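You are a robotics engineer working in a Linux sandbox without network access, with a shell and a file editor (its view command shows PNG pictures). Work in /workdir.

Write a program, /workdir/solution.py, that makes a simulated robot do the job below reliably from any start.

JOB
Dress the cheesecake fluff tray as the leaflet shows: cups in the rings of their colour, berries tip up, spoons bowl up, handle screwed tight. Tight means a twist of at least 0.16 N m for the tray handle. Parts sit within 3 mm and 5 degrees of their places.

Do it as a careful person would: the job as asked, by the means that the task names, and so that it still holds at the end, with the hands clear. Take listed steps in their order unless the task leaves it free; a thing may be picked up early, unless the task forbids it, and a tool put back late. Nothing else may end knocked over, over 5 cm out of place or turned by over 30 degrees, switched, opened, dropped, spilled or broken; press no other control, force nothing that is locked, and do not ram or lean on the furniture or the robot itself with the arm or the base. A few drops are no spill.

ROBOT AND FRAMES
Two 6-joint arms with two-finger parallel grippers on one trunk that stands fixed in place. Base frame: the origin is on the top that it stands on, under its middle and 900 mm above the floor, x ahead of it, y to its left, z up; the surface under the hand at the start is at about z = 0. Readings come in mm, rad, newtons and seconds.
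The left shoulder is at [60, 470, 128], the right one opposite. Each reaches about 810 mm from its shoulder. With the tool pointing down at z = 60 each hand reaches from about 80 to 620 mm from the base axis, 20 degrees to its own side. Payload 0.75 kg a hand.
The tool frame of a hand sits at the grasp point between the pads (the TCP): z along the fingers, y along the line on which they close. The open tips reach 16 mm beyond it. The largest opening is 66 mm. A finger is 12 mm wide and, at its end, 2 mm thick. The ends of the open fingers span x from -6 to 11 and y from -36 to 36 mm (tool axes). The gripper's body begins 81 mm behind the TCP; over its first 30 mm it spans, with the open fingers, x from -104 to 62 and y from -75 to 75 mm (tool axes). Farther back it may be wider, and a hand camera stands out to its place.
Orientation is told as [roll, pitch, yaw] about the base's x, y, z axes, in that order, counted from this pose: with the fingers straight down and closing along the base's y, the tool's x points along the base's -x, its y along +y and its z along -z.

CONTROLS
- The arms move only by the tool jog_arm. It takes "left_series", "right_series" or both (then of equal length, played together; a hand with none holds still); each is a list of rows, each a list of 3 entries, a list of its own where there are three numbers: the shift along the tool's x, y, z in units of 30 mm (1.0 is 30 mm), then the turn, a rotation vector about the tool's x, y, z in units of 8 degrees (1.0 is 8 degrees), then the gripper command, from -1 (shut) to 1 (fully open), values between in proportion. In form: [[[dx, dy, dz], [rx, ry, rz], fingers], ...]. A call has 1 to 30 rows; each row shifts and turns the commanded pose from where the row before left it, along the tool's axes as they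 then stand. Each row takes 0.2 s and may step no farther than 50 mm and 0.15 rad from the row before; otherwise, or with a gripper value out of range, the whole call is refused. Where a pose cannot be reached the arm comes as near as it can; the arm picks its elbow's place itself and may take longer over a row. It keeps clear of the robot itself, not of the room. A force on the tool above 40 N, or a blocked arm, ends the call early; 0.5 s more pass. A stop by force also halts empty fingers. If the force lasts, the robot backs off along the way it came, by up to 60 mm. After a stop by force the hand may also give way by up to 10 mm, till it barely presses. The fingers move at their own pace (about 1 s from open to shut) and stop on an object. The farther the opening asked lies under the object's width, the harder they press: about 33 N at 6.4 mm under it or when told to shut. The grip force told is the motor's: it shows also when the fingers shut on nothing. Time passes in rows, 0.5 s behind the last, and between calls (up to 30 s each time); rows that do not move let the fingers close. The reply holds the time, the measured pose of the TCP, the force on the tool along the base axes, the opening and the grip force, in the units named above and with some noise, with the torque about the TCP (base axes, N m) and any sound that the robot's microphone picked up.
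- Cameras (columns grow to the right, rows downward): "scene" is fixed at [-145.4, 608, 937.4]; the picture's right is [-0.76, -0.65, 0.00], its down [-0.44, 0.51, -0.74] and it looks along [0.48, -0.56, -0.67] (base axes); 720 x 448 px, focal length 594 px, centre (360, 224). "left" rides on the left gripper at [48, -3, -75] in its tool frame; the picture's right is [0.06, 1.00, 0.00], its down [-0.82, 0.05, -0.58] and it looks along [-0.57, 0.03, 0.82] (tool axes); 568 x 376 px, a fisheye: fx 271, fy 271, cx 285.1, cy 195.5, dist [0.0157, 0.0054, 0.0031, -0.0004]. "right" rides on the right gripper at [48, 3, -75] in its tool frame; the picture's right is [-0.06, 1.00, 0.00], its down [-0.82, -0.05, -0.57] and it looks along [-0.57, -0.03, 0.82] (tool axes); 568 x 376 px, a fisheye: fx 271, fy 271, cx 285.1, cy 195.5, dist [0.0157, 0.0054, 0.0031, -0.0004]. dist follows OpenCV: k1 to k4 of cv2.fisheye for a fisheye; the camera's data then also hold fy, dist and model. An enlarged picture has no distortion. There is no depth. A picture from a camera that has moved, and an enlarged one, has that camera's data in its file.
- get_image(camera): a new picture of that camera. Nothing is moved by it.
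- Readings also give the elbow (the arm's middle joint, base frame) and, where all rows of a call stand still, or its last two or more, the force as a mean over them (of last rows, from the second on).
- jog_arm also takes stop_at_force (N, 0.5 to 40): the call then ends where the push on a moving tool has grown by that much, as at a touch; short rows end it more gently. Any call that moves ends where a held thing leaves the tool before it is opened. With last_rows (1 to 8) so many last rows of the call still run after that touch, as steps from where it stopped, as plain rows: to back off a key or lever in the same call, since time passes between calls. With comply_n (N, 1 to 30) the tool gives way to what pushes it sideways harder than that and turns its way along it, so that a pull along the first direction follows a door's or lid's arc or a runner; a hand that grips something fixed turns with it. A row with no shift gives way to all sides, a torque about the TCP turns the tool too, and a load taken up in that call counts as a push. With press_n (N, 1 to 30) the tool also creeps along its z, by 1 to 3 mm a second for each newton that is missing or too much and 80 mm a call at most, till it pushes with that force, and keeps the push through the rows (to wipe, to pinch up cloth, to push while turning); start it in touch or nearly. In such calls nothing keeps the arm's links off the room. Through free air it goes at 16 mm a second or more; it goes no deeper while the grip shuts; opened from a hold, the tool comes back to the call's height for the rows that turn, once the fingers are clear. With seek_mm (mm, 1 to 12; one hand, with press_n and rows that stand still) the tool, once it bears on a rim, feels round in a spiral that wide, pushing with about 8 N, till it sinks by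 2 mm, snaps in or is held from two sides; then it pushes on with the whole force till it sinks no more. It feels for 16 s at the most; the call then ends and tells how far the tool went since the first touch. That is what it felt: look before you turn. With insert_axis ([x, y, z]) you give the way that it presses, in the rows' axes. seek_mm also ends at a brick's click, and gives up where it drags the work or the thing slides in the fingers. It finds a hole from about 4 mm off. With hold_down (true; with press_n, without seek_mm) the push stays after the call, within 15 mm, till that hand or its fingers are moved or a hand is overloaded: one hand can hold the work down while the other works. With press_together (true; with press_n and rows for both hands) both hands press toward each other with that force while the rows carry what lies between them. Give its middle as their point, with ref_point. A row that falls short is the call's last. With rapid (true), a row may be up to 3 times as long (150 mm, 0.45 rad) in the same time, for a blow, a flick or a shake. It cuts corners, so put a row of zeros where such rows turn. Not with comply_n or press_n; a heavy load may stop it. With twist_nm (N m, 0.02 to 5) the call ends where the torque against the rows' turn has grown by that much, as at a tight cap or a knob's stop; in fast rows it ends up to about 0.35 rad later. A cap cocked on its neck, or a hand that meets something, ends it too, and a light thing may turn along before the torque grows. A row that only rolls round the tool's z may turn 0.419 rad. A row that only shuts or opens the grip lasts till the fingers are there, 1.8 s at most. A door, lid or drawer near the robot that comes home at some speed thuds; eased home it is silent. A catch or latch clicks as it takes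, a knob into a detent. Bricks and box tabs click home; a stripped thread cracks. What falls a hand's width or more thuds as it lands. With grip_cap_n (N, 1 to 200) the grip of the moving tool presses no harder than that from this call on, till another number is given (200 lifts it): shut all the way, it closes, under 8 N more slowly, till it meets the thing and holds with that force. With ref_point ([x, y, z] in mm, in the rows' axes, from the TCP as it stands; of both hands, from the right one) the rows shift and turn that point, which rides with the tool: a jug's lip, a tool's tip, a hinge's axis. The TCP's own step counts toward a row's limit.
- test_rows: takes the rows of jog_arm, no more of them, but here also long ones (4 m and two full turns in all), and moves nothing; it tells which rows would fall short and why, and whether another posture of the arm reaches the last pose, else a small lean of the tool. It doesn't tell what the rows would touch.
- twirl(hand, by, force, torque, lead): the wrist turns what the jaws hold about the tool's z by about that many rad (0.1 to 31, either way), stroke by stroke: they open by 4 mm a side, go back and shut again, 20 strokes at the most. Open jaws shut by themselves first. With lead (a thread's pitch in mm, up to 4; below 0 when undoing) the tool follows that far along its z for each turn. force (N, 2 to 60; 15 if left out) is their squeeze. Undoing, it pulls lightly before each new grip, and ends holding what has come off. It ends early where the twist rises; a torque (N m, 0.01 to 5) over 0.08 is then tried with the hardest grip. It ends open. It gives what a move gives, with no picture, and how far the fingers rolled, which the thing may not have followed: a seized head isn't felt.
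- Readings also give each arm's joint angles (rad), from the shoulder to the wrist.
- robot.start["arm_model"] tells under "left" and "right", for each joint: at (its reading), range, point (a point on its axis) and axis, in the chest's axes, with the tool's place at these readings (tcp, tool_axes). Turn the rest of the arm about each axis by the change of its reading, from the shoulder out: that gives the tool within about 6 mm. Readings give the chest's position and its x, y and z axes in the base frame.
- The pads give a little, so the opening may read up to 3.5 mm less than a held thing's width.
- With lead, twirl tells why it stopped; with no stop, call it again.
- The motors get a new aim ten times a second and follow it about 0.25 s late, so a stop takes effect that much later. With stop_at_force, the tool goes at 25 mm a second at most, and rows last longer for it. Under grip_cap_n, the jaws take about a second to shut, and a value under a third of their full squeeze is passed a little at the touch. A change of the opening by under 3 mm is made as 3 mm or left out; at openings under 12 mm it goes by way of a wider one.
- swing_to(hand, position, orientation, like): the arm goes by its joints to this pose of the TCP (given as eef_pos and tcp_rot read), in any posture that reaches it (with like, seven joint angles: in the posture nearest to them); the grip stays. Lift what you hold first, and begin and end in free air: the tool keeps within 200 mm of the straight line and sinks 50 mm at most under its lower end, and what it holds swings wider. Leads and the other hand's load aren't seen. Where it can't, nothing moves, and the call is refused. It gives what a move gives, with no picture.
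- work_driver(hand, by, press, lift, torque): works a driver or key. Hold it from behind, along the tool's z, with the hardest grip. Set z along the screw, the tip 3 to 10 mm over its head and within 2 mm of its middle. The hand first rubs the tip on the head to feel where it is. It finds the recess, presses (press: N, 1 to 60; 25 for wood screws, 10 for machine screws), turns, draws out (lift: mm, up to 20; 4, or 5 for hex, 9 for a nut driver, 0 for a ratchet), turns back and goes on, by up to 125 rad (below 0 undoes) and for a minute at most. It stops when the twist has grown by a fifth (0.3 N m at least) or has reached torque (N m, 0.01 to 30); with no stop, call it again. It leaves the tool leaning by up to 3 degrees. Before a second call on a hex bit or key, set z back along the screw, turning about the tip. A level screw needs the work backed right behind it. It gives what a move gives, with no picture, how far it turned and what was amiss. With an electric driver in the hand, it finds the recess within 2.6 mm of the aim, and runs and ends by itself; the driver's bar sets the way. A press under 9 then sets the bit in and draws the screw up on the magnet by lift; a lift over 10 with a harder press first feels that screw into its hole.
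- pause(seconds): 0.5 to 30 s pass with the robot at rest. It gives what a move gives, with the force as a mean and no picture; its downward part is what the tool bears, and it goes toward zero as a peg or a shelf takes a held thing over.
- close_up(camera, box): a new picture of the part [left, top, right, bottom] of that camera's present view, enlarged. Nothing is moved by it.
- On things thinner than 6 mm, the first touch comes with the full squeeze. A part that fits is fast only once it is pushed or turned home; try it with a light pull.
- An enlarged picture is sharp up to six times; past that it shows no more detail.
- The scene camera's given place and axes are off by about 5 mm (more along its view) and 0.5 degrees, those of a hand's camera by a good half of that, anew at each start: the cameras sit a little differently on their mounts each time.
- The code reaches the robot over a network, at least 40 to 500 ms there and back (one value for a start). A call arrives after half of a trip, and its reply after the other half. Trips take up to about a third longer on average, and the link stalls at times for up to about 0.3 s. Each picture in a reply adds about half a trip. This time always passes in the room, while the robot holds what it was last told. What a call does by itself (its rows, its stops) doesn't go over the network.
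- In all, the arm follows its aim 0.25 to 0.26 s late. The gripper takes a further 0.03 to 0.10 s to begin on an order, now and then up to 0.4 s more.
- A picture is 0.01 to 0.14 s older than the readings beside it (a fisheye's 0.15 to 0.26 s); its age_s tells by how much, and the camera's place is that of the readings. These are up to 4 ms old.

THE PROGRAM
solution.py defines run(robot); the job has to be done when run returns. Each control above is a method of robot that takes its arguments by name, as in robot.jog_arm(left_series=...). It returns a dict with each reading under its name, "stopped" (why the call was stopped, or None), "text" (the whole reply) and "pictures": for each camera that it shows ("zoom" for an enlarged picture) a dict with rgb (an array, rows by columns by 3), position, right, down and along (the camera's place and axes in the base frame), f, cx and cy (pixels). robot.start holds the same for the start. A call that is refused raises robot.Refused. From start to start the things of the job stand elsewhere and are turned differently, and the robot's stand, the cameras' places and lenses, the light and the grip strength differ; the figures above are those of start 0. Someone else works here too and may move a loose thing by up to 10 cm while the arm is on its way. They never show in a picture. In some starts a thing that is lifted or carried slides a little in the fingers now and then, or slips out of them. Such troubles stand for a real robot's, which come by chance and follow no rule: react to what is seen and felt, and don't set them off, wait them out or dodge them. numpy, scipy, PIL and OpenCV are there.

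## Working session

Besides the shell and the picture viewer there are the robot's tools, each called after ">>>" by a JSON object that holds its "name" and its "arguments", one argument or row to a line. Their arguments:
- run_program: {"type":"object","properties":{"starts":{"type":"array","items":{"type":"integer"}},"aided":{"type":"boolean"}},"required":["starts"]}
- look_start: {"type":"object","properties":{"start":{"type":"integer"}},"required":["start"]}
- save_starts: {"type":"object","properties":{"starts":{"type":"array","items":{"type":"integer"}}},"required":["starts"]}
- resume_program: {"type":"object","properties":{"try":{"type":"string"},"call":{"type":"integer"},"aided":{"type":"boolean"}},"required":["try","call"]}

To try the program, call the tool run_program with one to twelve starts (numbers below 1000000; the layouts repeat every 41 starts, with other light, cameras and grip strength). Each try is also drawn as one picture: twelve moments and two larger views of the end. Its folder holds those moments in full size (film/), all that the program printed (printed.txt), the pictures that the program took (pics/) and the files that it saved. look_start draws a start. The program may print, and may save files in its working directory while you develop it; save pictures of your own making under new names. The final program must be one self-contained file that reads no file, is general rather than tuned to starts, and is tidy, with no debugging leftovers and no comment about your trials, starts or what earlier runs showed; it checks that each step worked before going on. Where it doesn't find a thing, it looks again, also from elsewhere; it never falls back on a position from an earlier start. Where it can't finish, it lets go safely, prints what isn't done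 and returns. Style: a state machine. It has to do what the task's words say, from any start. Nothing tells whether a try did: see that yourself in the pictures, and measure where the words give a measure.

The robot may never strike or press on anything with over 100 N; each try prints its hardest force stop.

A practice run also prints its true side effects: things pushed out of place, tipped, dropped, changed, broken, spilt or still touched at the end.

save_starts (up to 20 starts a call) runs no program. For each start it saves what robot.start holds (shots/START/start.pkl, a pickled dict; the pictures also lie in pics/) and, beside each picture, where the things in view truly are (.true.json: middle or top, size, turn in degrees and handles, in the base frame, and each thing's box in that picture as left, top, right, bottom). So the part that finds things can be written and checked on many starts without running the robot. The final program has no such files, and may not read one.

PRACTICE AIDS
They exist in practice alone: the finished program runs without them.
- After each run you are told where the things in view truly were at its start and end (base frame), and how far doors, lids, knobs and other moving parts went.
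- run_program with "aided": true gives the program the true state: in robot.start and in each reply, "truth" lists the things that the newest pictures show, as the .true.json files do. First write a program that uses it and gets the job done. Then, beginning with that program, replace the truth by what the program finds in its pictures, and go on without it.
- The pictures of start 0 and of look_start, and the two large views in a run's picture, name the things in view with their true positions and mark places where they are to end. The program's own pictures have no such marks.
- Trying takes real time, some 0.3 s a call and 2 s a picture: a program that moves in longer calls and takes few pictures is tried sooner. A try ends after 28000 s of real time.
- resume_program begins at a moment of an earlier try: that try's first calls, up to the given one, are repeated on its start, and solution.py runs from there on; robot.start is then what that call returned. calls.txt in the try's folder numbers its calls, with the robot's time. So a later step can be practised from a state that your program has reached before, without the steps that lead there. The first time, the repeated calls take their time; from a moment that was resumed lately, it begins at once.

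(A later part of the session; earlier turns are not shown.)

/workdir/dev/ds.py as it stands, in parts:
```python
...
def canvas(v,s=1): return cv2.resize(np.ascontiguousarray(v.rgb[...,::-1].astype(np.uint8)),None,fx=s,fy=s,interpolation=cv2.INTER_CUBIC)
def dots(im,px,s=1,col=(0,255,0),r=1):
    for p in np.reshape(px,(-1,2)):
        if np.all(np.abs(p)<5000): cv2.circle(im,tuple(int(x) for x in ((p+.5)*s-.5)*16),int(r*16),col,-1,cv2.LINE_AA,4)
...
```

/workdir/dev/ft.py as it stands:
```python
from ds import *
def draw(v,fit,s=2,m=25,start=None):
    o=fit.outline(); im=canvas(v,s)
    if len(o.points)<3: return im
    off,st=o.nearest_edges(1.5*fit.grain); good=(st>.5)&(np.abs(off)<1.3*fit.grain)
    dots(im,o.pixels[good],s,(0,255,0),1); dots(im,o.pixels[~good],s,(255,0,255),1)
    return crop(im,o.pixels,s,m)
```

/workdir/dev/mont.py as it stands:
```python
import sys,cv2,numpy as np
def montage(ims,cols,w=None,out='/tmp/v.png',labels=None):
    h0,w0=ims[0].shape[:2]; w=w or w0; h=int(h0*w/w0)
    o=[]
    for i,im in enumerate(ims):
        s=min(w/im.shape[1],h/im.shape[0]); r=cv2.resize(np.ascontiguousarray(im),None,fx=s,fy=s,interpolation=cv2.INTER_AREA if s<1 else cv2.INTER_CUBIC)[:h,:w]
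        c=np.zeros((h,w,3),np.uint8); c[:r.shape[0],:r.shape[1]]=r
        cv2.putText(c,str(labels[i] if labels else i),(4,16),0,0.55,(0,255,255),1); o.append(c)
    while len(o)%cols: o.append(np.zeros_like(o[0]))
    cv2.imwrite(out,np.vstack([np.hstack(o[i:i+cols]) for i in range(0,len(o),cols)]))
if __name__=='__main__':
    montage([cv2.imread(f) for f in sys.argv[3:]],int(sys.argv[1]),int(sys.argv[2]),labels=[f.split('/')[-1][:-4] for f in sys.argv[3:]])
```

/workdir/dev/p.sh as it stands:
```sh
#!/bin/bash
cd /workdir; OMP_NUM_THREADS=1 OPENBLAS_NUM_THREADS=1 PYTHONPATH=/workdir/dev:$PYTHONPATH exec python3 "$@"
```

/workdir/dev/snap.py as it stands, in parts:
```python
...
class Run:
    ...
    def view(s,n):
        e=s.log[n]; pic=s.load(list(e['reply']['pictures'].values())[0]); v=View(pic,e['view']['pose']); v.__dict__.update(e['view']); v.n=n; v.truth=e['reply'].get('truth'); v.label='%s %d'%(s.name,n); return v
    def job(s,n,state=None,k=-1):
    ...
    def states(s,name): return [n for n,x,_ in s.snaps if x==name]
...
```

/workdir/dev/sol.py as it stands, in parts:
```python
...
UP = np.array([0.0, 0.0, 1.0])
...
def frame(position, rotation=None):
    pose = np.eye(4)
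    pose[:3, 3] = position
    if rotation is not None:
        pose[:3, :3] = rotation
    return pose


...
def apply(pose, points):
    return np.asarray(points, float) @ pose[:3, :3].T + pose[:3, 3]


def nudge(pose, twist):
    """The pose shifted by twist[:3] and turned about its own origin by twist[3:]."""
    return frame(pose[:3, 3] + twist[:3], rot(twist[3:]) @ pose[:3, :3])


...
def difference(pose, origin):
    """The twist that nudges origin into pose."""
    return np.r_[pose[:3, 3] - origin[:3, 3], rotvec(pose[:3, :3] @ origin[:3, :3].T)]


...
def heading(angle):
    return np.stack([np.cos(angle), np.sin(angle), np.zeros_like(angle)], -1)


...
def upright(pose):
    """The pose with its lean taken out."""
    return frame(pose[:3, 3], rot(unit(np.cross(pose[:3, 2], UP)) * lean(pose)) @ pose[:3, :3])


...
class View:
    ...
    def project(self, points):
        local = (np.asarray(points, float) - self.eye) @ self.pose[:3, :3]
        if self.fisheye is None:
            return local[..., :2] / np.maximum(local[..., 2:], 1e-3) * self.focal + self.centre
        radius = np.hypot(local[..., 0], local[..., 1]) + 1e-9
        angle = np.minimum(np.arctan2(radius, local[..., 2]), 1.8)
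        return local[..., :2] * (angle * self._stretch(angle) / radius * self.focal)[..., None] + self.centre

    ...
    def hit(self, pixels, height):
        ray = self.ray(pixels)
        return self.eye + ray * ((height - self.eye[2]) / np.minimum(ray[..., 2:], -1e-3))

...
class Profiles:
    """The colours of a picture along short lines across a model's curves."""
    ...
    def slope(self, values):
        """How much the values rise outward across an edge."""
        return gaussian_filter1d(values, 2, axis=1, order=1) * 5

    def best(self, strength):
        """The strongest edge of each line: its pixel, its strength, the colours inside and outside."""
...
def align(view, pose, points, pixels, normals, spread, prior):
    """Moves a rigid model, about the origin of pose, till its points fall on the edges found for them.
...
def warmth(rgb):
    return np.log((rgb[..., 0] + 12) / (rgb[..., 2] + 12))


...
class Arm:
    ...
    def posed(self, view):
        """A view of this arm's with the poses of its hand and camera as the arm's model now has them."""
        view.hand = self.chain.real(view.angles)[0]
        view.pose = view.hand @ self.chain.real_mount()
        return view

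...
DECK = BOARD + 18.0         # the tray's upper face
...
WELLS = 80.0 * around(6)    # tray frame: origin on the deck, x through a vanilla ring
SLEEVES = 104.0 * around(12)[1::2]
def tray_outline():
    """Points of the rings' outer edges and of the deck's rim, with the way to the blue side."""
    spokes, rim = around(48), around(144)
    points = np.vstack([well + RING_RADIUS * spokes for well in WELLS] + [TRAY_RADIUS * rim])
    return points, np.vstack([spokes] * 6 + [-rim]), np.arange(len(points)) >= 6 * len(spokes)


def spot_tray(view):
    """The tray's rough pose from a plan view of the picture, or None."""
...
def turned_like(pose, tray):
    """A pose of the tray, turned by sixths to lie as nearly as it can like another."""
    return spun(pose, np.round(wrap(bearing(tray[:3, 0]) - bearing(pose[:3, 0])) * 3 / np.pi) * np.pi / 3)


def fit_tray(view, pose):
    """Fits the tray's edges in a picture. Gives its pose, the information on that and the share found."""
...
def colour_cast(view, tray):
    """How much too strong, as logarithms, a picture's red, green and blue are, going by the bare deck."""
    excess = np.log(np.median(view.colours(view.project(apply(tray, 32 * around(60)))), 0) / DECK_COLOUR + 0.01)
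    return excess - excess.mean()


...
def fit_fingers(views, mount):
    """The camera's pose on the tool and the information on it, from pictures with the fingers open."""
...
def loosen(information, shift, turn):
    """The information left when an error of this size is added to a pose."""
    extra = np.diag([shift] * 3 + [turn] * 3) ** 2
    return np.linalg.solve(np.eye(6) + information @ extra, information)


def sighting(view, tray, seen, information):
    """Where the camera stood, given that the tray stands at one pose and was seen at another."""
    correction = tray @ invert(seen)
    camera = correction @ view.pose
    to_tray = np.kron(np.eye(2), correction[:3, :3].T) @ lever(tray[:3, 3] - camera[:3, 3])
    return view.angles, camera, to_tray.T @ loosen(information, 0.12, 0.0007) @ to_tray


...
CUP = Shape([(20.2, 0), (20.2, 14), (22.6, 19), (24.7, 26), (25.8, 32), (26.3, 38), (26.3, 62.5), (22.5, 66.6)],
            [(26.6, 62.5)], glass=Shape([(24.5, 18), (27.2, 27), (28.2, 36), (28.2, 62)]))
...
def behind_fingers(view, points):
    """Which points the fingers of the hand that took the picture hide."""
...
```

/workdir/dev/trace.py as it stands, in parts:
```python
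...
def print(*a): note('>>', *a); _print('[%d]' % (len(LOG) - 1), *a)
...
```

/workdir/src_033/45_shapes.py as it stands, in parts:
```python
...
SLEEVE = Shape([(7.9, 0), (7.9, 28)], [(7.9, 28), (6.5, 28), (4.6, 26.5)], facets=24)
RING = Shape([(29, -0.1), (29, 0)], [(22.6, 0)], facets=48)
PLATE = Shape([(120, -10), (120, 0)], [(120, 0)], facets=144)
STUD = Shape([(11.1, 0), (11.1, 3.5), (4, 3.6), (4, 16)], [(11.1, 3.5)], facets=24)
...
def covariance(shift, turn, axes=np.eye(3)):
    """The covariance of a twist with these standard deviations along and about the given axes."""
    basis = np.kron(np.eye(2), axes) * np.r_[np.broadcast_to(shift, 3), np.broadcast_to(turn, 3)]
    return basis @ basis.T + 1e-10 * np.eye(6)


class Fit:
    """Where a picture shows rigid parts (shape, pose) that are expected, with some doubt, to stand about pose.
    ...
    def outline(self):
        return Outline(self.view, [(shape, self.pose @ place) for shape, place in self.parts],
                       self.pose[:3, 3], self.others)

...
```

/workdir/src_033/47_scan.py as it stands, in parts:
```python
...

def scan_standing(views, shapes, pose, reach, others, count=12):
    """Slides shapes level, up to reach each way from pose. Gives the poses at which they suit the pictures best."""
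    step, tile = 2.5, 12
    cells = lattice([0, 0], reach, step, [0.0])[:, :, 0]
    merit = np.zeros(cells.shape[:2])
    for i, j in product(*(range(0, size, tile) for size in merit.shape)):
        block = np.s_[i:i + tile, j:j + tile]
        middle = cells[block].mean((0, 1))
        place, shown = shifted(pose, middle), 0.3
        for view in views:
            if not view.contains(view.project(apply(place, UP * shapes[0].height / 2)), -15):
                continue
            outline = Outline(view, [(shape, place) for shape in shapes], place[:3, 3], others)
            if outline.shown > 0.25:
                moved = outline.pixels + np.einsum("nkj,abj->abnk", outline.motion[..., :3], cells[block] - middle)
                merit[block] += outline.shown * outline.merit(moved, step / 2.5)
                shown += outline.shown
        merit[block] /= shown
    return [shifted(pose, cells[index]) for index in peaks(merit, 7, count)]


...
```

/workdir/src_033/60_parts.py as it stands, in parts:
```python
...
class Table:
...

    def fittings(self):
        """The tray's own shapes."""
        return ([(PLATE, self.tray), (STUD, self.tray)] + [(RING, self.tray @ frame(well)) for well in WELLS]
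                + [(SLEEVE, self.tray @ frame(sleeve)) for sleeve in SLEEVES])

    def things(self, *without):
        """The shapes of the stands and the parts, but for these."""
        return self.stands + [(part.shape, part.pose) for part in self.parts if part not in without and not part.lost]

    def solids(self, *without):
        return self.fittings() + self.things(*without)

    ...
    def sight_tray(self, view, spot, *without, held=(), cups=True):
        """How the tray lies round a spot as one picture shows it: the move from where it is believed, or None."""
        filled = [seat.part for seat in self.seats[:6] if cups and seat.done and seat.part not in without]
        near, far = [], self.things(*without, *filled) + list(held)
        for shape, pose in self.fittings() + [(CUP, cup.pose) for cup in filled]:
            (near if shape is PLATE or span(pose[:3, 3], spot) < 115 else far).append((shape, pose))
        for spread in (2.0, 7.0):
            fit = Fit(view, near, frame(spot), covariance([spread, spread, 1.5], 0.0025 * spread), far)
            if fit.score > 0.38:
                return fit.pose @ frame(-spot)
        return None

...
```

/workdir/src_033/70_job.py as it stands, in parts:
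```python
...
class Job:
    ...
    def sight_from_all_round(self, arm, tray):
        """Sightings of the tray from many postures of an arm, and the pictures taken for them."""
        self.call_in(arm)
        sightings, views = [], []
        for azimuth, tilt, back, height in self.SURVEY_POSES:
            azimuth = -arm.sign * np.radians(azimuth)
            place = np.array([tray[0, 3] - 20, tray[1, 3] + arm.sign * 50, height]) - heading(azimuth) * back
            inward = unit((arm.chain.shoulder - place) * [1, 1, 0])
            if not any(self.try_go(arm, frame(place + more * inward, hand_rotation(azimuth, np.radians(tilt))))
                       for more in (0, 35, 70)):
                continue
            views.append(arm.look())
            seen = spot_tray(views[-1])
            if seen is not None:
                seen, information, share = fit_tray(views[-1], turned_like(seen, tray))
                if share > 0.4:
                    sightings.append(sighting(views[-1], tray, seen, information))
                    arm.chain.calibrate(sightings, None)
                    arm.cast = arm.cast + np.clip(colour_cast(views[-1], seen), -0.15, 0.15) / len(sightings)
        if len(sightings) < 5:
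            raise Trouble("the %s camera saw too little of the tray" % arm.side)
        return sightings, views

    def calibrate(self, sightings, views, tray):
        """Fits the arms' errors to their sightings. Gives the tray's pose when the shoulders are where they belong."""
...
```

View /tmp/v.png

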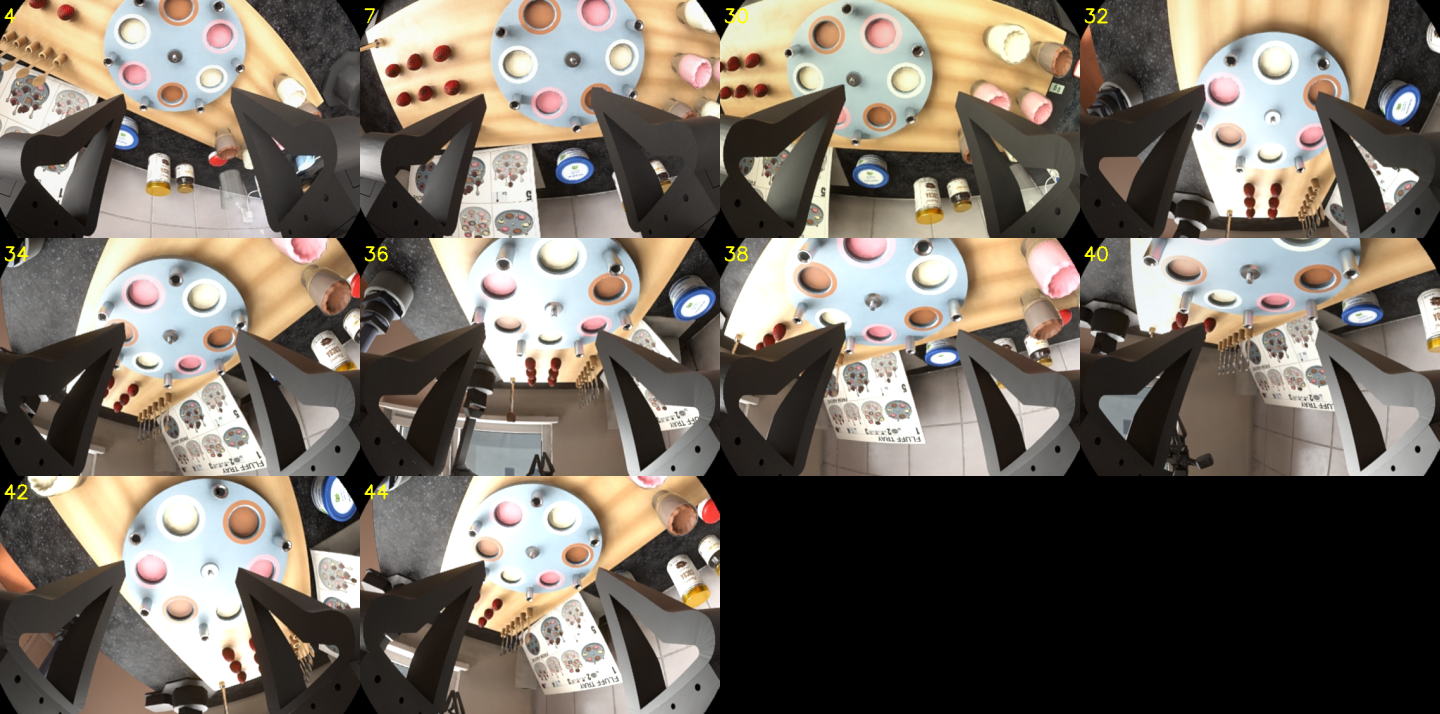

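```bash
cd /workdir; cat > dev/gl.py <<'E'
import sys,glob; from snap import *
def fit2(view, pose):
    points, blue_side, is_rim = tray_outline()
    for reach in (12, 8, 4, 2, 2):
        world, outward = apply(pose, points), blue_side @ pose[:3, :3].T
        lines = Profiles(view, world, np.cross(outward, UP), outward, reach)
        pixels, strength, warm, blue = lines.best(-lines.slope(warmth(lines.rgb)))
        expected = lines.in_view & ~(is_rim & (np.sum((world - view.eye) * outward, 1) > 0))
        found = (expected & (strength > 0.12) & (warmth(blue) < warmth(warm) - 0.15) & (warmth(blue) < 0.12)
                 & (blue.mean(1) > 45) & (warm.mean(1) > 40))
        if found.sum() < 20: return pose,0,0,0,0
        pose, misfit, information = align(view, pose, world[found], pixels[found], lines.normal[found], max(0.5, reach / 5), [15, 15, 15, 0.1, 0.1, 0.1])
    good=np.sum(np.abs(misfit)<.8); hid=behind_fingers(view,world); wash=blue.max(1)>245
    return pose,good,good/expected.sum(),good/max(1,(expected&(found|~hid&~wash)).sum()),good/found.sum()
for name in sys.argv[1:]:
    r=Run(os.path.basename(name)); G=r.states('glance'); end=G[0] if G else 44
    out={'right':[],'left':[]}
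    for n in range(end+1):
        if 'view' not in r.log[n]: continue
        v=r.view(n)
        if v.fisheye is None or len(out[v.side])>=9+(v.side=='right'): continue
        s=spot_tray(v)
        out[v.side].append('-' if s is None else '%d:%d/%d/%d'%(lambda p,g,a,b,c:(g,100*a,100*b,100*c))(*fit2(v,s)))
    for k in out: print(r.name[4:],k[0],' '.join(out[k]))
E
bash dev/p.sh dev/gl.py 033_start176 033_start130 033_start192 033_start173
```

```text
start176 r 258:68/68/98 229:62/68/98 257:63/71/99 235:59/72/93 246:63/67/94 259:69/73/96 - 260:68/76/95 324:75/83/98 272:62/71/97
start176 l 243:58/67/99 129:31/56/73 152:38/50/75 105:27/52/65 217:58/78/92 - 129:30/64/70 141:35/61/64
start130 r 386:96/96/99 274:67/81/95 330:81/93/100 285:72/78/95 308:78/82/95 329:87/91/95 239:73/74/91 311:77/90/97 274:63/69/95 318:77/93/98
start130 l 253:93/93/99 308:75/84/98 287:72/89/97 206:53/73/95 328:88/92/98 - 320:75/84/99 369:94/96/99 72:18/34/56
start192 r 348:96/96/99 330:88/97/99 352:86/97/99 337:85/96/97 341:87/91/97 330:88/91/95 - 326:85/94/98 367:86/95/97 369:85/96/98
start192 l 350:85/95/98 341:84/95/97 347:88/96/97 322:83/87/96 329:88/92/96 - 365:84/95/97 372:95/96/98 258:67/94/98
start173 r 357:96/96/98 334:90/97/99 323:79/88/88 336:85/96/97 322:83/87/93 303:81/85/89 297:91/91/98 296:78/88/91 351:83/92/94 335:77/87/89
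start173 l 355:83/96/99 327:80/92/97 340:86/95/97 246:64/68/98 331:89/94/96 - 339:79/91/99 369:94/96/98 237:61/95/97
```

```bash
cd /workdir; cat > /tmp/t.py <<'E'
from snap import *
r=Run('033_start176'); ims=[]
for n in (32,34,36,42):
    view=r.view(n); pose=spot_tray(view)
    points, blue_side, is_rim = tray_outline()
    for reach in (12, 8, 4, 2, 2):
        world, outward = apply(pose, points), blue_side @ pose[:3, :3].T
        lines = Profiles(view, world, np.cross(outward, UP), outward, reach)
        pixels, strength, warm, blue = lines.best(-lines.slope(warmth(lines.rgb)))
        expected = lines.in_view & ~(is_rim & (np.sum((world - view.eye) * outward, 1) > 0))
        found = (expected & (strength > 0.12) & (warmth(blue) < warmth(warm) - 0.15) & (warmth(blue) < 0.12) & (blue.mean(1) > 45) & (warm.mean(1) > 40))
        pose, misfit, information = align(view, pose, world[found], pixels[found], lines.normal[found], max(0.5, reach / 5), [15, 15, 15, 0.1, 0.1, 0.1])
    P=view.project(apply(pose,points)); c=P.mean(0); S=3
    im=cv2.resize(np.ascontiguousarray(view.rgb[...,::-1].astype(np.uint8)),None,fx=S,fy=S,interpolation=cv2.INTER_CUBIC)
    for p in P[expected&~found]: cv2.circle(im,tuple(((p+.5)*S).astype(int).tolist()),1,(0,0,0),-1)
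    for p,m in zip(pixels[found],misfit): cv2.circle(im,tuple(((p+.5)*S).astype(int).tolist()),2,(0,160,0) if abs(m)<.8 else (0,0,255) if m>0 else (255,0,0),-1)
    x,y=(c*S).astype(int); ims.append(im[max(0,y-330):max(0,y-330)+660,max(0,x-400):max(0,x-400)+800])
montage(ims,2,w=700,labels=['']*4)
E
bash dev/p.sh /tmp/t.py
```

```text
(no output)
```

View /tmp/v.png

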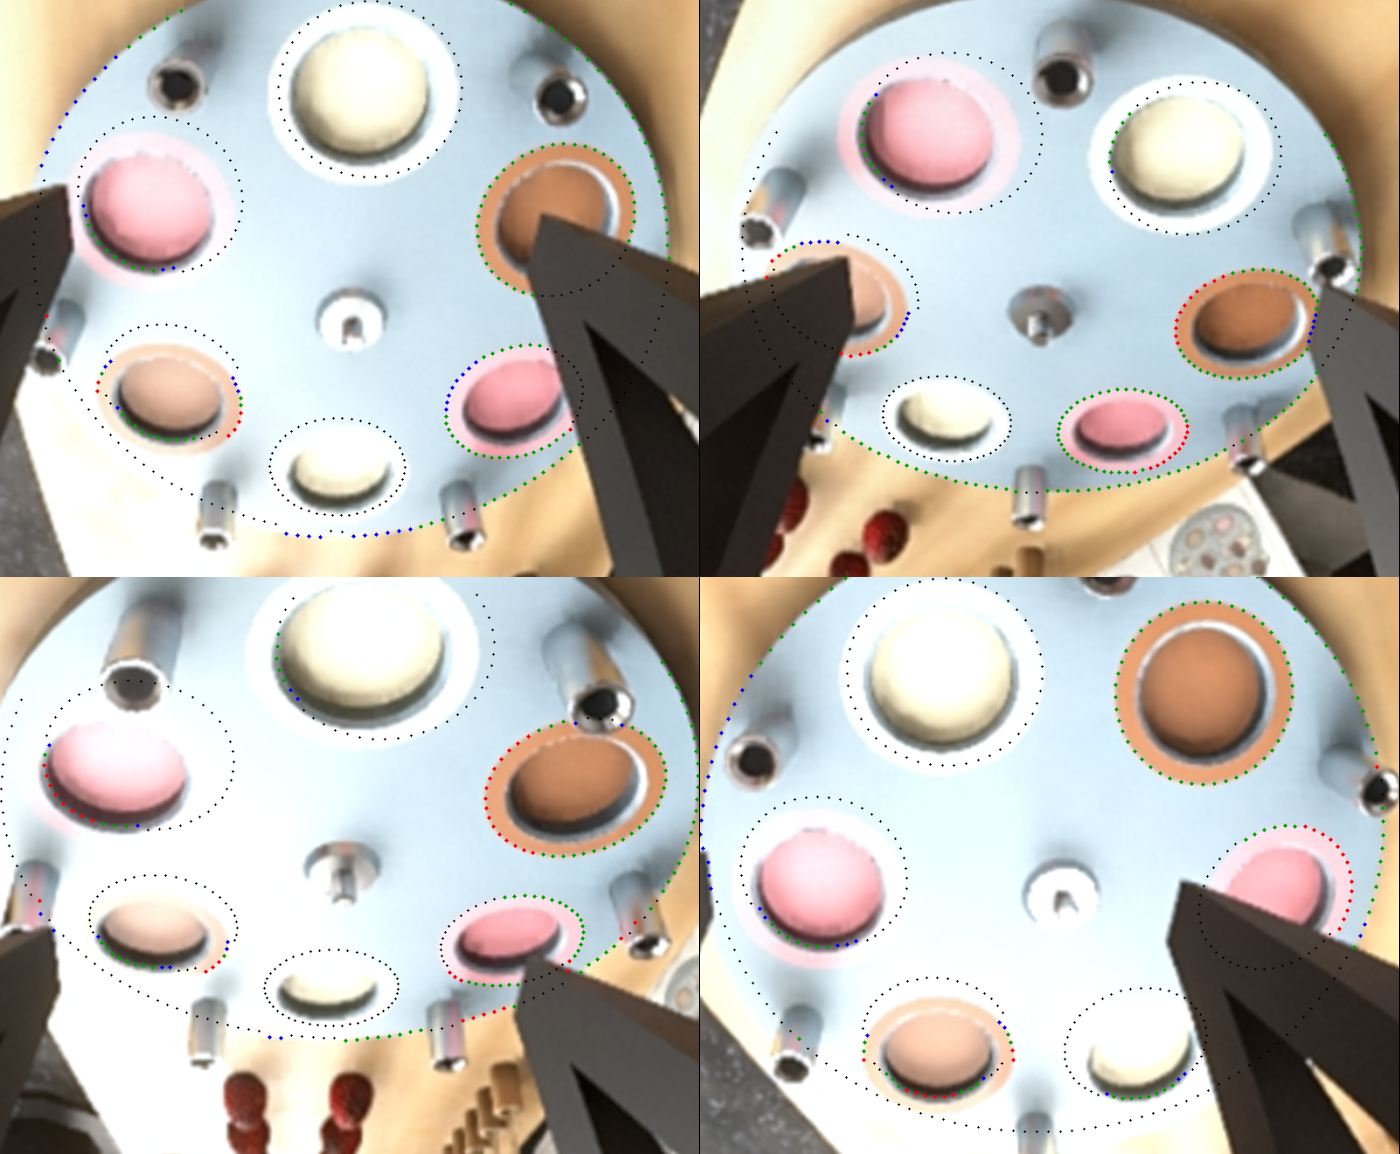

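```bash
cd /workdir; sed -n 80,84p src/45_shapes.py; sed -n '/^def edge_field/,/^def /p;/^def line_field/,/^def /p' src/45_shapes.py; cat > dev/gl2.py <<'E'
import sys,glob; from snap import *
def fittings(tray): return [(PLATE,tray),(STUD,tray)]+[(RING,tray@frame(w)) for w in WELLS]+[(SLEEVE,tray@frame(s)) for s in SLEEVES]
def gen(v,s):
    for sp,tu in ((6,.035),(2,.012),(1,.005)):
        f=Fit(v,fittings(s),s,covariance(sp,tu)); s=f.pose
    return f
if __name__=='__main__':
  ims=[]
  for name in sys.argv[1:]:
    r=Run(os.path.basename(name)); G=r.states('glance'); end=G[0] if G else 44
    out={'right':[],'left':[]}
    for n in range(end+1):
        if 'view' not in r.log[n]: continue
        v=r.view(n)
        if v.fisheye is None or len(out[v.side])>=9+(v.side=='right'): continue
        s=spot_tray(v)
        if s is None: out[v.side].append('-'); continue
        a,inf,sh=fit_tray(v,s); f=gen(v,s); d=difference(f.pose,a)
        out[v.side].append('%d/%d:%.1f,%.1f'%(100*sh,100*f.score,np.linalg.norm(d[:3]),np.degrees(np.linalg.norm(d[3:]))))
        if '176' in name and n in (32,34,36,42):
            S=3; im=canvas(v,S); P=f.outline().pixels; dots(im,P,S,(0,0,255),1); x,y=(P.mean(0)*S).astype(int); ims.append(im[max(0,y-330):max(0,y-330)+660,max(0,x-400):max(0,x-400)+800])
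    for k in out: print(r.name[4:],k[0],' '.join(out[k]))
  if ims: montage(ims,2,w=600,labels=['']*4)
E
time bash dev/p.sh dev/gl2.py 033_start176 033_start130 033_start192 033_start173
```

```text
SLEEVE = Shape([(7.9, 0), (7.9, 28)], [(7.9, 28), (6.5, 28), (4.6, 26.5)], facets=24)
RING = Shape([(29, -0.1), (29, 0)], [(22.6, 0)], facets=48)
PLATE = Shape([(120, -10), (120, 0)], [(120, 0)], facets=144)
STUD = Shape([(11.1, 0), (11.1, 3.5), (4, 3.6), (4, 16)], [(11.1, 3.5)], facets=24)

def line_field(rgb):
    """The sharp edges of a picture as vectors at twice their angle."""
    mix = np.float32([[0.33, 1.5, 0], [0.34, -1.5, 1.5], [0.33, 0, -1.5]])
    layers = cv2.split(np.log(rgb + 20) @ mix)
    gx, gy = gradients(cv2.merge([gaussian_filter(layer, blur) for layer, blur in zip(layers, (0.9, 1.5, 1.5))]))
    power = np.sum(gx ** 2 + gy ** 2, -1)
    around_it = cv2.GaussianBlur(power, (0, 0), 2.5) + 4 * np.percentile(power, 35) + 1e-6
    way = unit(np.stack([np.sum(gx ** 2 - gy ** 2, -1), np.sum(2 * gx * gy, -1)], -1))
    return way * np.clip(power / around_it - 0.7, 0, 1.5)[..., None]


def edge_field(view, red, blur=0):
def edge_field(view, red, blur=0):
    """A picture's line field, or with red the outward ways of its red patches."""
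    if (red, blur) not in view.fields:
        if blur:
            field = cv2.GaussianBlur(edge_field(view, red), (0, 0), blur) * np.hypot(1, blur)
        elif red:
            field = -4 * np.stack(gradients(cv2.GaussianBlur(red_mask(view), (0, 0), 1.0)), -1)
        else:
            field = line_field(view.rgb)
        view.fields[red, blur] = field.astype(np.float32)
    return view.fields[red, blur]


class Outline:
    """The edges that parts (shape, pose) should show in a picture, and how they move with a twist about origin."""

    def __init__(self, view, parts, origin, others=()):
        self.view, self.red = view, parts[0][0].red
        pieces = []
        for shape, pose in parts:
            points, spans, outward = shape.edges(apply(invert(pose), view.eye))
            pieces.append((apply(pose, points), spans @ pose[:3, :3].T, outward @ pose[:3, :3].T))
        points, spans, outward = (np.vstack(column) for column in zip(*pieces))
        pixels = view.project(points)
        spans = view.project(points + spans / 2) - view.project(points - spans / 2)
        lengths = np.linalg.norm(spans, axis=1)
        keep = view.contains(pixels)
        for shape, pose in parts:
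            if not shape.flat:
                keep &= ~shape.hides(*(apply(invert(pose), p) for p in (view.eye, points)), -0.6)
        whole = np.sum(lengths[keep | ~view.contains(pixels)])
        keep &= ~behind_fingers(view, points)
        for shape, pose in others:
            if keep.any() and in_the_way(view.eye, points[keep], shape, pose):
                keep &= ~shape.hides(*(apply(invert(pose), p) for p in (view.eye, points)), 0.5)
        self.points, self.pixels, self.lengths = points[keep], pixels[keep], lengths[keep]
        self.shown = self.lengths.sum() / (whole + 1e-9)
        shifts = np.stack([view.project(self.points + 0.1 * axis) - self.pixels for axis in np.eye(3)], -1) * 10
        self.motion = np.concatenate([shifts, np.cross((self.points - origin)[:, None], shifts)], -1)
        normals = unit(spans[keep, ::-1] * [1, -1])
        self.normals = normals * np.sign(np.einsum("nk,nkj,nj->n", normals, shifts, outward[keep]) + 1e-9)[:, None]
        x, y = self.normals.T
        self.probes = self.normals if self.red else np.c_[x ** 2 - y ** 2, 2 * x * y]
        self.across = np.einsum("nk,nkj->nj", self.normals, self.motion)

    def response(self, pixels, blur=0):
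        """How well the picture's edges agree with each edge of the outline, put at these pixels."""
        field = self.view.colours(pixels, edge_field(self.view, self.red, blur))
        return np.einsum("...nk,nk->...n", field, self.probes) * self.view.contains(pixels, 1)

    def merit(self, pixels, slack):
        """The mean response of the outline put at these pixels, each good to slack mm."""
        blur = max(1, round(self.view.scale(self.points.mean(0)) * slack))
        return np.clip(self.response(pixels, blur), -0.5, 1.0) @ self.lengths / self.lengths.sum()

    def nearest_edges(self, reach):
        """For each edge, how far off along its normal the picture shows one, and how strongly."""
        offsets = np.arange(-2 * reach - 1.5, 2 * reach + 1.6, 0.5)
        response = np.maximum(self.response(self.pixels + offsets[:, None, None] * self.normals), 0)
        peak = np.clip((response * np.exp(-0.5 * (offsets / reach) ** 2)[:, None]).argmax(0), 3, len(offsets) - 4)
        window = peak + np.arange(-3, 4)[:, None]
        near = np.take_along_axis(response, window, 0) ** 2
        return np.sum(near * offsets[window], 0) / (near.sum(0) + 1e-9), np.minimum(np.sqrt(near.max(0)) / 0.5, 1)


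def in_the_way(eye, points, shape, pose):
start176 r 68/76:0.3,0.1 62/77:0.2,0.1 63/79:0.6,0.1 59/72:1.2,0.2 63/74:0.5,0.1 69/77:0.3,0.1 - 68/75:0.4,0.2 75/77:0.2,0.2 62/78:0.3,0.1
start176 l 58/73:0.6,0.1 31/64:6.5,3.3 38/63:6.6,3.4 27/52:9.0,3.1 58/69:0.7,0.2 - 30/58:6.9,3.5 35/54:11.6,2.9
start130 r 96/78:0.2,0.1 67/76:0.3,0.3 81/77:0.4,0.1 72/69:0.9,0.3 78/72:0.4,0.1 87/77:0.1,0.1 73/74:0.2,0.2 77/76:0.3,0.1 63/73:0.6,0.3 77/76:0.4,0.1
start130 l 93/83:0.0,0.2 75/77:0.2,0.1 72/69:0.4,0.2 53/65:0.3,0.2 88/76:0.1,0.1 - 75/77:0.3,0.1 94/71:0.2,0.1 18/54:33.5,11.6
start192 r 96/80:0.0,0.1 88/80:0.1,0.1 86/80:0.4,0.2 85/72:0.8,0.2 87/75:0.4,0.2 88/77:0.2,0.1 - 85/77:0.2,0.2 86/78:0.1,0.2 85/78:0.1,0.1
start192 l 85/77:0.3,0.1 84/71:0.3,0.3 88/72:0.3,0.1 83/71:0.3,0.1 88/75:0.4,0.1 - 84/75:0.4,0.1 95/71:0.3,0.1 67/66:2.3,0.6
start173 r 96/80:0.2,0.0 90/81:0.3,0.2 79/78:0.6,0.1 85/71:1.0,0.2 83/74:0.4,0.2 81/73:0.3,0.2 91/77:0.2,0.1 78/76:0.5,0.2 83/75:0.6,0.3 77/76:0.3,0.3
start173 l 83/78:0.5,0.2 80/76:0.2,0.2 86/70:0.1,0.2 64/69:0.2,0.2 89/76:0.3,0.1 - 79/76:0.3,0.1 94/70:0.1,0.1 61/62:2.0,0.6
real	4m1.894s
user	3m46.182s
sys	0m24.240s
```

View /tmp/v.png

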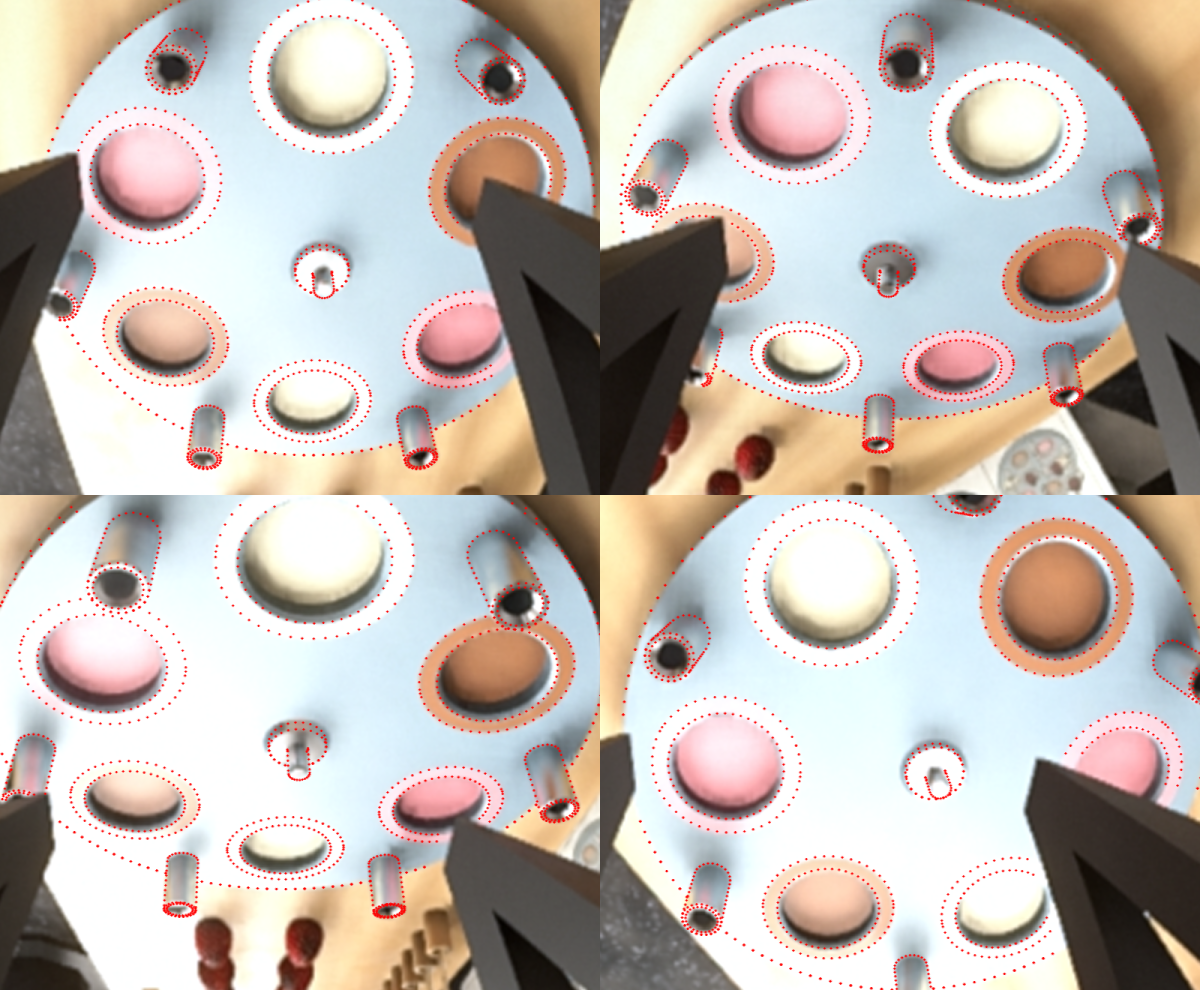

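```bash
cd /workdir; cat > /tmp/e.py <<'E'
import sys; sys.path.insert(0,'dev'); from ed import *
sub('src/60_parts.py','''    def fittings(self):
        """The tray's own shapes."""
        return ([(PLATE, self.tray), (STUD, self.tray)] + [(RING, self.tray @ frame(well)) for well in WELLS]
                + [(SLEEVE, self.tray @ frame(sleeve)) for sleeve in SLEEVES])

''','')
sub('src/60_parts.py','''        return self.fittings() + self.things(*without)''','''        return fittings(self.tray) + self.things(*without)''')
sub('src/60_parts.py','''in self.fittings() + [(CUP''','''in fittings(self.tray) + [(CUP''')
sub('src/47_scan.py','''def scan_standing(''','''def fittings(tray):
    """The tray's own shapes."""
    return ([(PLATE, tray), (STUD, tray)] + [(RING, tray @ frame(well)) for well in WELLS]
            + [(SLEEVE, tray @ frame(sleeve)) for sleeve in SLEEVES])


def fit_fittings(view, pose):
    """As fit_tray, but by all of the tray's shapes: it holds where glare has washed the colours out."""
    for shift, turn in ((6.0, 0.035), (2.0, 0.012), (1.0, 0.005)):
        fit = Fit(view, fittings(pose), pose, covariance(shift, turn))
        pose = fit.pose
    return pose, loosen(fit.information, 0.35, 0.003), fit.score * (fit.shown > 0.3)


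def scan_standing(''')
sub('src/70_job.py','''            seen = spot_tray(views[-1])
            if seen is not None:
                seen, information, share = fit_tray(views[-1], turned_like(seen, tray))
                if share > 0.4:
                    sightings.append(sighting(views[-1], tray, seen, information))
                    arm.chain.calibrate(sightings, None)
                    arm.cast = arm.cast + np.clip(colour_cast(views[-1], seen), -0.15, 0.15) / len(sightings)
''','''            rough = spot_tray(views[-1])
            if rough is None and self.surveys == 1:
                continue
            rough = tray if rough is None else turned_like(rough, tray)
            seen, information, share = fit_tray(views[-1], rough)
            if share > 0.52:
                arm.cast = arm.cast + np.clip(colour_cast(views[-1], seen), -0.15, 0.15) / (len(sightings) + 1)
            else:
                seen, information, share = fit_fittings(views[-1], rough)
            if share > 0.45:
                sightings.append(sighting(views[-1], tray, seen, information))
                arm.chain.calibrate(sightings, None)
''')
E
python3 /tmp/e.py; grep -n "\.fittings()" src/*.py dev/trace.py; bash dev/build.sh dev/trace.py; bash dev/p.sh dev/lint.py; cat > /tmp/t.py <<'E'
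from snap import *
r=Run('033_start176'); job=r.job(0,'survey'); job.surveys=1
V={s:[r.view(n) for n in range(5,45) if 'view' in r.log[n] and r.log[n]['view']['side']==s] for s in('right','left')}
v=r.view(4); p,_,_=fit_tray(v,spot_tray(v)); tray=frame(v.hit(v.project(p[:3,3]),DECK),upright(p)[:3,:3]); S={};W={}
for arm in job.arms:
    S[arm]=[];W[arm]=[]
    for v in V[arm.side]:
        v=arm.posed(v); W[arm].append(v); rough=spot_tray(v); none=rough is None
        rough=tray if none else turned_like(rough,tray)
        seen,inf,sh=fit_tray(v,rough); k='c'
        if sh<=.52: seen,inf,sh=fit_fittings(v,rough); k='g'
        print(v.n,'none'*none,k,round(sh,2),end='; ')
        if sh>.45: S[arm].append(sighting(v,tray,seen,inf)); arm.chain.calibrate(S[arm],None)
    tray=job.calibrate(S,W,tray); print('\n',arm.side,arm.chain.calibrate(S[arm],fit_fingers(W[arm],arm.chain.mount)),tray[:3,3],fit_fingers(W[arm],arm.chain.mount) is not None)
rng=np.random.default_rng(0)
print('wrong starts',[round(fit_fittings(arm.posed(v),nudge(tray,np.r_[45*heading(rng.uniform(0,7)),0,0,rng.uniform(-.4,.4)]))[2],2) for v in W[arm]])
E
time bash dev/p.sh /tmp/t.py
```

```text
undefined set()
unused [] []
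attrs? set()
long []
7  c 0.63; 9  c 0.63; 12  c 0.6; 14  c 0.63; 16  c 0.69; 18 none c 0.72; 20  c 0.69; 22  c 0.76; 24  c 0.63; 27  c 0.69; 
 right [0.9 1.  0.8 0.8 0.5 0.7 1.9 0.8 0.8 0.8] [297.1   5.4  82. ] True
30  c 0.58; 32  g 0.65; 34  g 0.64; 36  g 0.53; 38  c 0.58; 40 none c 0.56; 42  g 0.58; 44  g 0.54; 
 left [0.9 0.9 0.4 1.  0.7 0.9 0.5 0.7] [321.6  -8.6  82. ] True
wrong starts [np.float64(0.09), np.float64(0.18), np.float64(0.14), np.float64(0.11), np.float64(0.15), np.float64(0.22), np.float64(0.13), np.float64(0.13)]
real	0m37.073s
user	0m35.155s
sys	0m3.492s
```

```bash
cd /workdir; cat > /tmp/e.py <<'E'
import sys; sys.path.insert(0,'dev'); from ed import *
sub('src/70_job.py','''            if rough is None and self.surveys == 1:
                continue
''','')
E
python3 /tmp/e.py; bash dev/build.sh dev/trace.py; ls shots | wc -l; python3 -c "
print([s for s in range(205,300) if s%41<31][:60])"
```

```text
31
[205, 206, 207, 208, 209, 210, 211, 212, 213, 214, 215, 216, 217, 218, 219, 220, 221, 222, 223, 224, 225, 226, 227, 228, 229, 230, 231, 232, 233, 234, 235, 246, 247, 248, 249, 250, 251, 252, 253, 254, 255, 256, 257, 258, 259, 260, 261, 262, 263, 264, 265, 266, 267, 268, 269, 270, 271, 272, 273, 274]
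```

>>> {"name": "save_starts", "arguments": {
  "starts": [205,206,207,208,209,210,211,212,213,214,215,216,217,218,219,220,221,222,223,224]
}}

```text
shots/205: start.pkl, pics/000_scene.true.json, pics/000_right.true.json, pics/000_left.true.json
shots/206: start.pkl, pics/000_scene.true.json, pics/000_right.true.json, pics/000_left.true.json
shots/207: start.pkl, pics/000_scene.true.json, pics/000_right.true.json, pics/000_left.true.json
shots/208: start.pkl, pics/000_scene.true.json, pics/000_right.true.json, pics/000_left.true.json
shots/209: start.pkl, pics/000_scene.true.json, pics/000_right.true.json, pics/000_left.true.json
shots/210: start.pkl, pics/000_scene.true.json, pics/000_right.true.json, pics/000_left.true.json
shots/211: start.pkl, pics/000_scene.true.json, pics/000_right.true.json, pics/000_left.true.json
shots/212: start.pkl, pics/000_scene.true.json, pics/000_right.true.json, pics/000_left.true.json
shots/213: start.pkl, pics/000_scene.true.json, pics/000_right.true.json, pics/000_left.true.json
shots/214: start.pkl, pics/000_scene.true.json, pics/000_right.true.json, pics/000_left.true.json
shots/215: start.pkl, pics/000_scene.true.json, pics/000_right.true.json, pics/000_left.true.json
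shots/216: start.pkl, pics/000_scene.true.json, pics/000_right.true.json, pics/000_left.true.json
shots/217: start.pkl, pics/000_scene.true.json, pics/000_right.true.json, pics/000_left.true.json
shots/218: start.pkl, pics/000_scene.true.json, pics/000_right.true.json, pics/000_left.true.json
shots/219: start.pkl, pics/000_scene.true.json, pics/000_right.true.json, pics/000_left.true.json
shots/220: start.pkl, pics/000_scene.true.json, pics/000_right.true.json, pics/000_left.true.json
shots/221: start.pkl, pics/000_scene.true.json, pics/000_right.true.json, pics/000_left.true.json
shots/222: start.pkl, pics/000_scene.true.json, pics/000_right.true.json, pics/000_left.true.json
shots/223: start.pkl, pics/000_scene.true.json, pics/000_right.true.json, pics/000_left.true.json
shots/224: start.pkl, pics/000_scene.true.json, pics/000_right.true.json, pics/000_left.true.json
```

>>> {"name": "save_starts", "arguments": {
  "starts": [225,226,227,228,229,230,231,232,233,234,235,246,247,248,249,250,251,252,253,254]
}}

```text
shots/225: start.pkl, pics/000_scene.true.json, pics/000_right.true.json, pics/000_left.true.json
shots/226: start.pkl, pics/000_scene.true.json, pics/000_right.true.json, pics/000_left.true.json
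shots/227: start.pkl, pics/000_scene.true.json, pics/000_right.true.json, pics/000_left.true.json
shots/228: start.pkl, pics/000_scene.true.json, pics/000_right.true.json, pics/000_left.true.json
shots/229: start.pkl, pics/000_scene.true.json, pics/000_right.true.json, pics/000_left.true.json
shots/230: start.pkl, pics/000_scene.true.json, pics/000_right.true.json, pics/000_left.true.json
shots/231: start.pkl, pics/000_scene.true.json, pics/000_right.true.json, pics/000_left.true.json
shots/232: start.pkl, pics/000_scene.true.json, pics/000_right.true.json, pics/000_left.true.json
shots/233: start.pkl, pics/000_scene.true.json, pics/000_right.true.json, pics/000_left.true.json
shots/234: start.pkl, pics/000_scene.true.json, pics/000_right.true.json, pics/000_left.true.json
shots/235: start.pkl, pics/000_scene.true.json, pics/000_right.true.json, pics/000_left.true.json
shots/246: start.pkl, pics/000_scene.true.json, pics/000_right.true.json, pics/000_left.true.json
shots/247: start.pkl, pics/000_scene.true.json, pics/000_right.true.json, pics/000_left.true.json
shots/248: start.pkl, pics/000_scene.true.json, pics/000_right.true.json, pics/000_left.true.json
shots/249: start.pkl, pics/000_scene.true.json, pics/000_right.true.json, pics/000_left.true.json
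shots/250: start.pkl, pics/000_scene.true.json, pics/000_right.true.json, pics/000_left.true.json
shots/251: start.pkl, pics/000_scene.true.json, pics/000_right.true.json, pics/000_left.true.json
shots/252: start.pkl, pics/000_scene.true.json, pics/000_right.true.json, pics/000_left.true.json
shots/253: start.pkl, pics/000_scene.true.json, pics/000_right.true.json, pics/000_left.true.json
shots/254: start.pkl, pics/000_scene.true.json, pics/000_right.true.json, pics/000_left.true.json
```

>>> {"name": "save_starts", "arguments": {
  "starts": [255,256,257,258,259,260,261,262,263,264,265,266,267,268,269,270,271,272,273,274]
}}

```text
shots/255: start.pkl, pics/000_scene.true.json, pics/000_right.true.json, pics/000_left.true.json
shots/256: start.pkl, pics/000_scene.true.json, pics/000_right.true.json, pics/000_left.true.json
shots/257: start.pkl, pics/000_scene.true.json, pics/000_right.true.json, pics/000_left.true.json
shots/258: start.pkl, pics/000_scene.true.json, pics/000_right.true.json, pics/000_left.true.json
shots/259: start.pkl, pics/000_scene.true.json, pics/000_right.true.json, pics/000_left.true.json
shots/260: start.pkl, pics/000_scene.true.json, pics/000_right.true.json, pics/000_left.true.json
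shots/261: start.pkl, pics/000_scene.true.json, pics/000_right.true.json, pics/000_left.true.json
shots/262: start.pkl, pics/000_scene.true.json, pics/000_right.true.json, pics/000_left.true.json
shots/263: start.pkl, pics/000_scene.true.json, pics/000_right.true.json, pics/000_left.true.json
shots/264: start.pkl, pics/000_scene.true.json, pics/000_right.true.json, pics/000_left.true.json
shots/265: start.pkl, pics/000_scene.true.json, pics/000_right.true.json, pics/000_left.true.json
shots/266: start.pkl, pics/000_scene.true.json, pics/000_right.true.json, pics/000_left.true.json
shots/267: start.pkl, pics/000_scene.true.json, pics/000_right.true.json, pics/000_left.true.json
shots/268: start.pkl, pics/000_scene.true.json, pics/000_right.true.json, pics/000_left.true.json
shots/269: start.pkl, pics/000_scene.true.json, pics/000_right.true.json, pics/000_left.true.json
shots/270: start.pkl, pics/000_scene.true.json, pics/000_right.true.json, pics/000_left.true.json
shots/271: start.pkl, pics/000_scene.true.json, pics/000_right.true.json, pics/000_left.true.json
shots/272: start.pkl, pics/000_scene.true.json, pics/000_right.true.json, pics/000_left.true.json
shots/273: start.pkl, pics/000_scene.true.json, pics/000_right.true.json, pics/000_left.true.json
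shots/274: start.pkl, pics/000_scene.true.json, pics/000_right.true.json, pics/000_left.true.json
```

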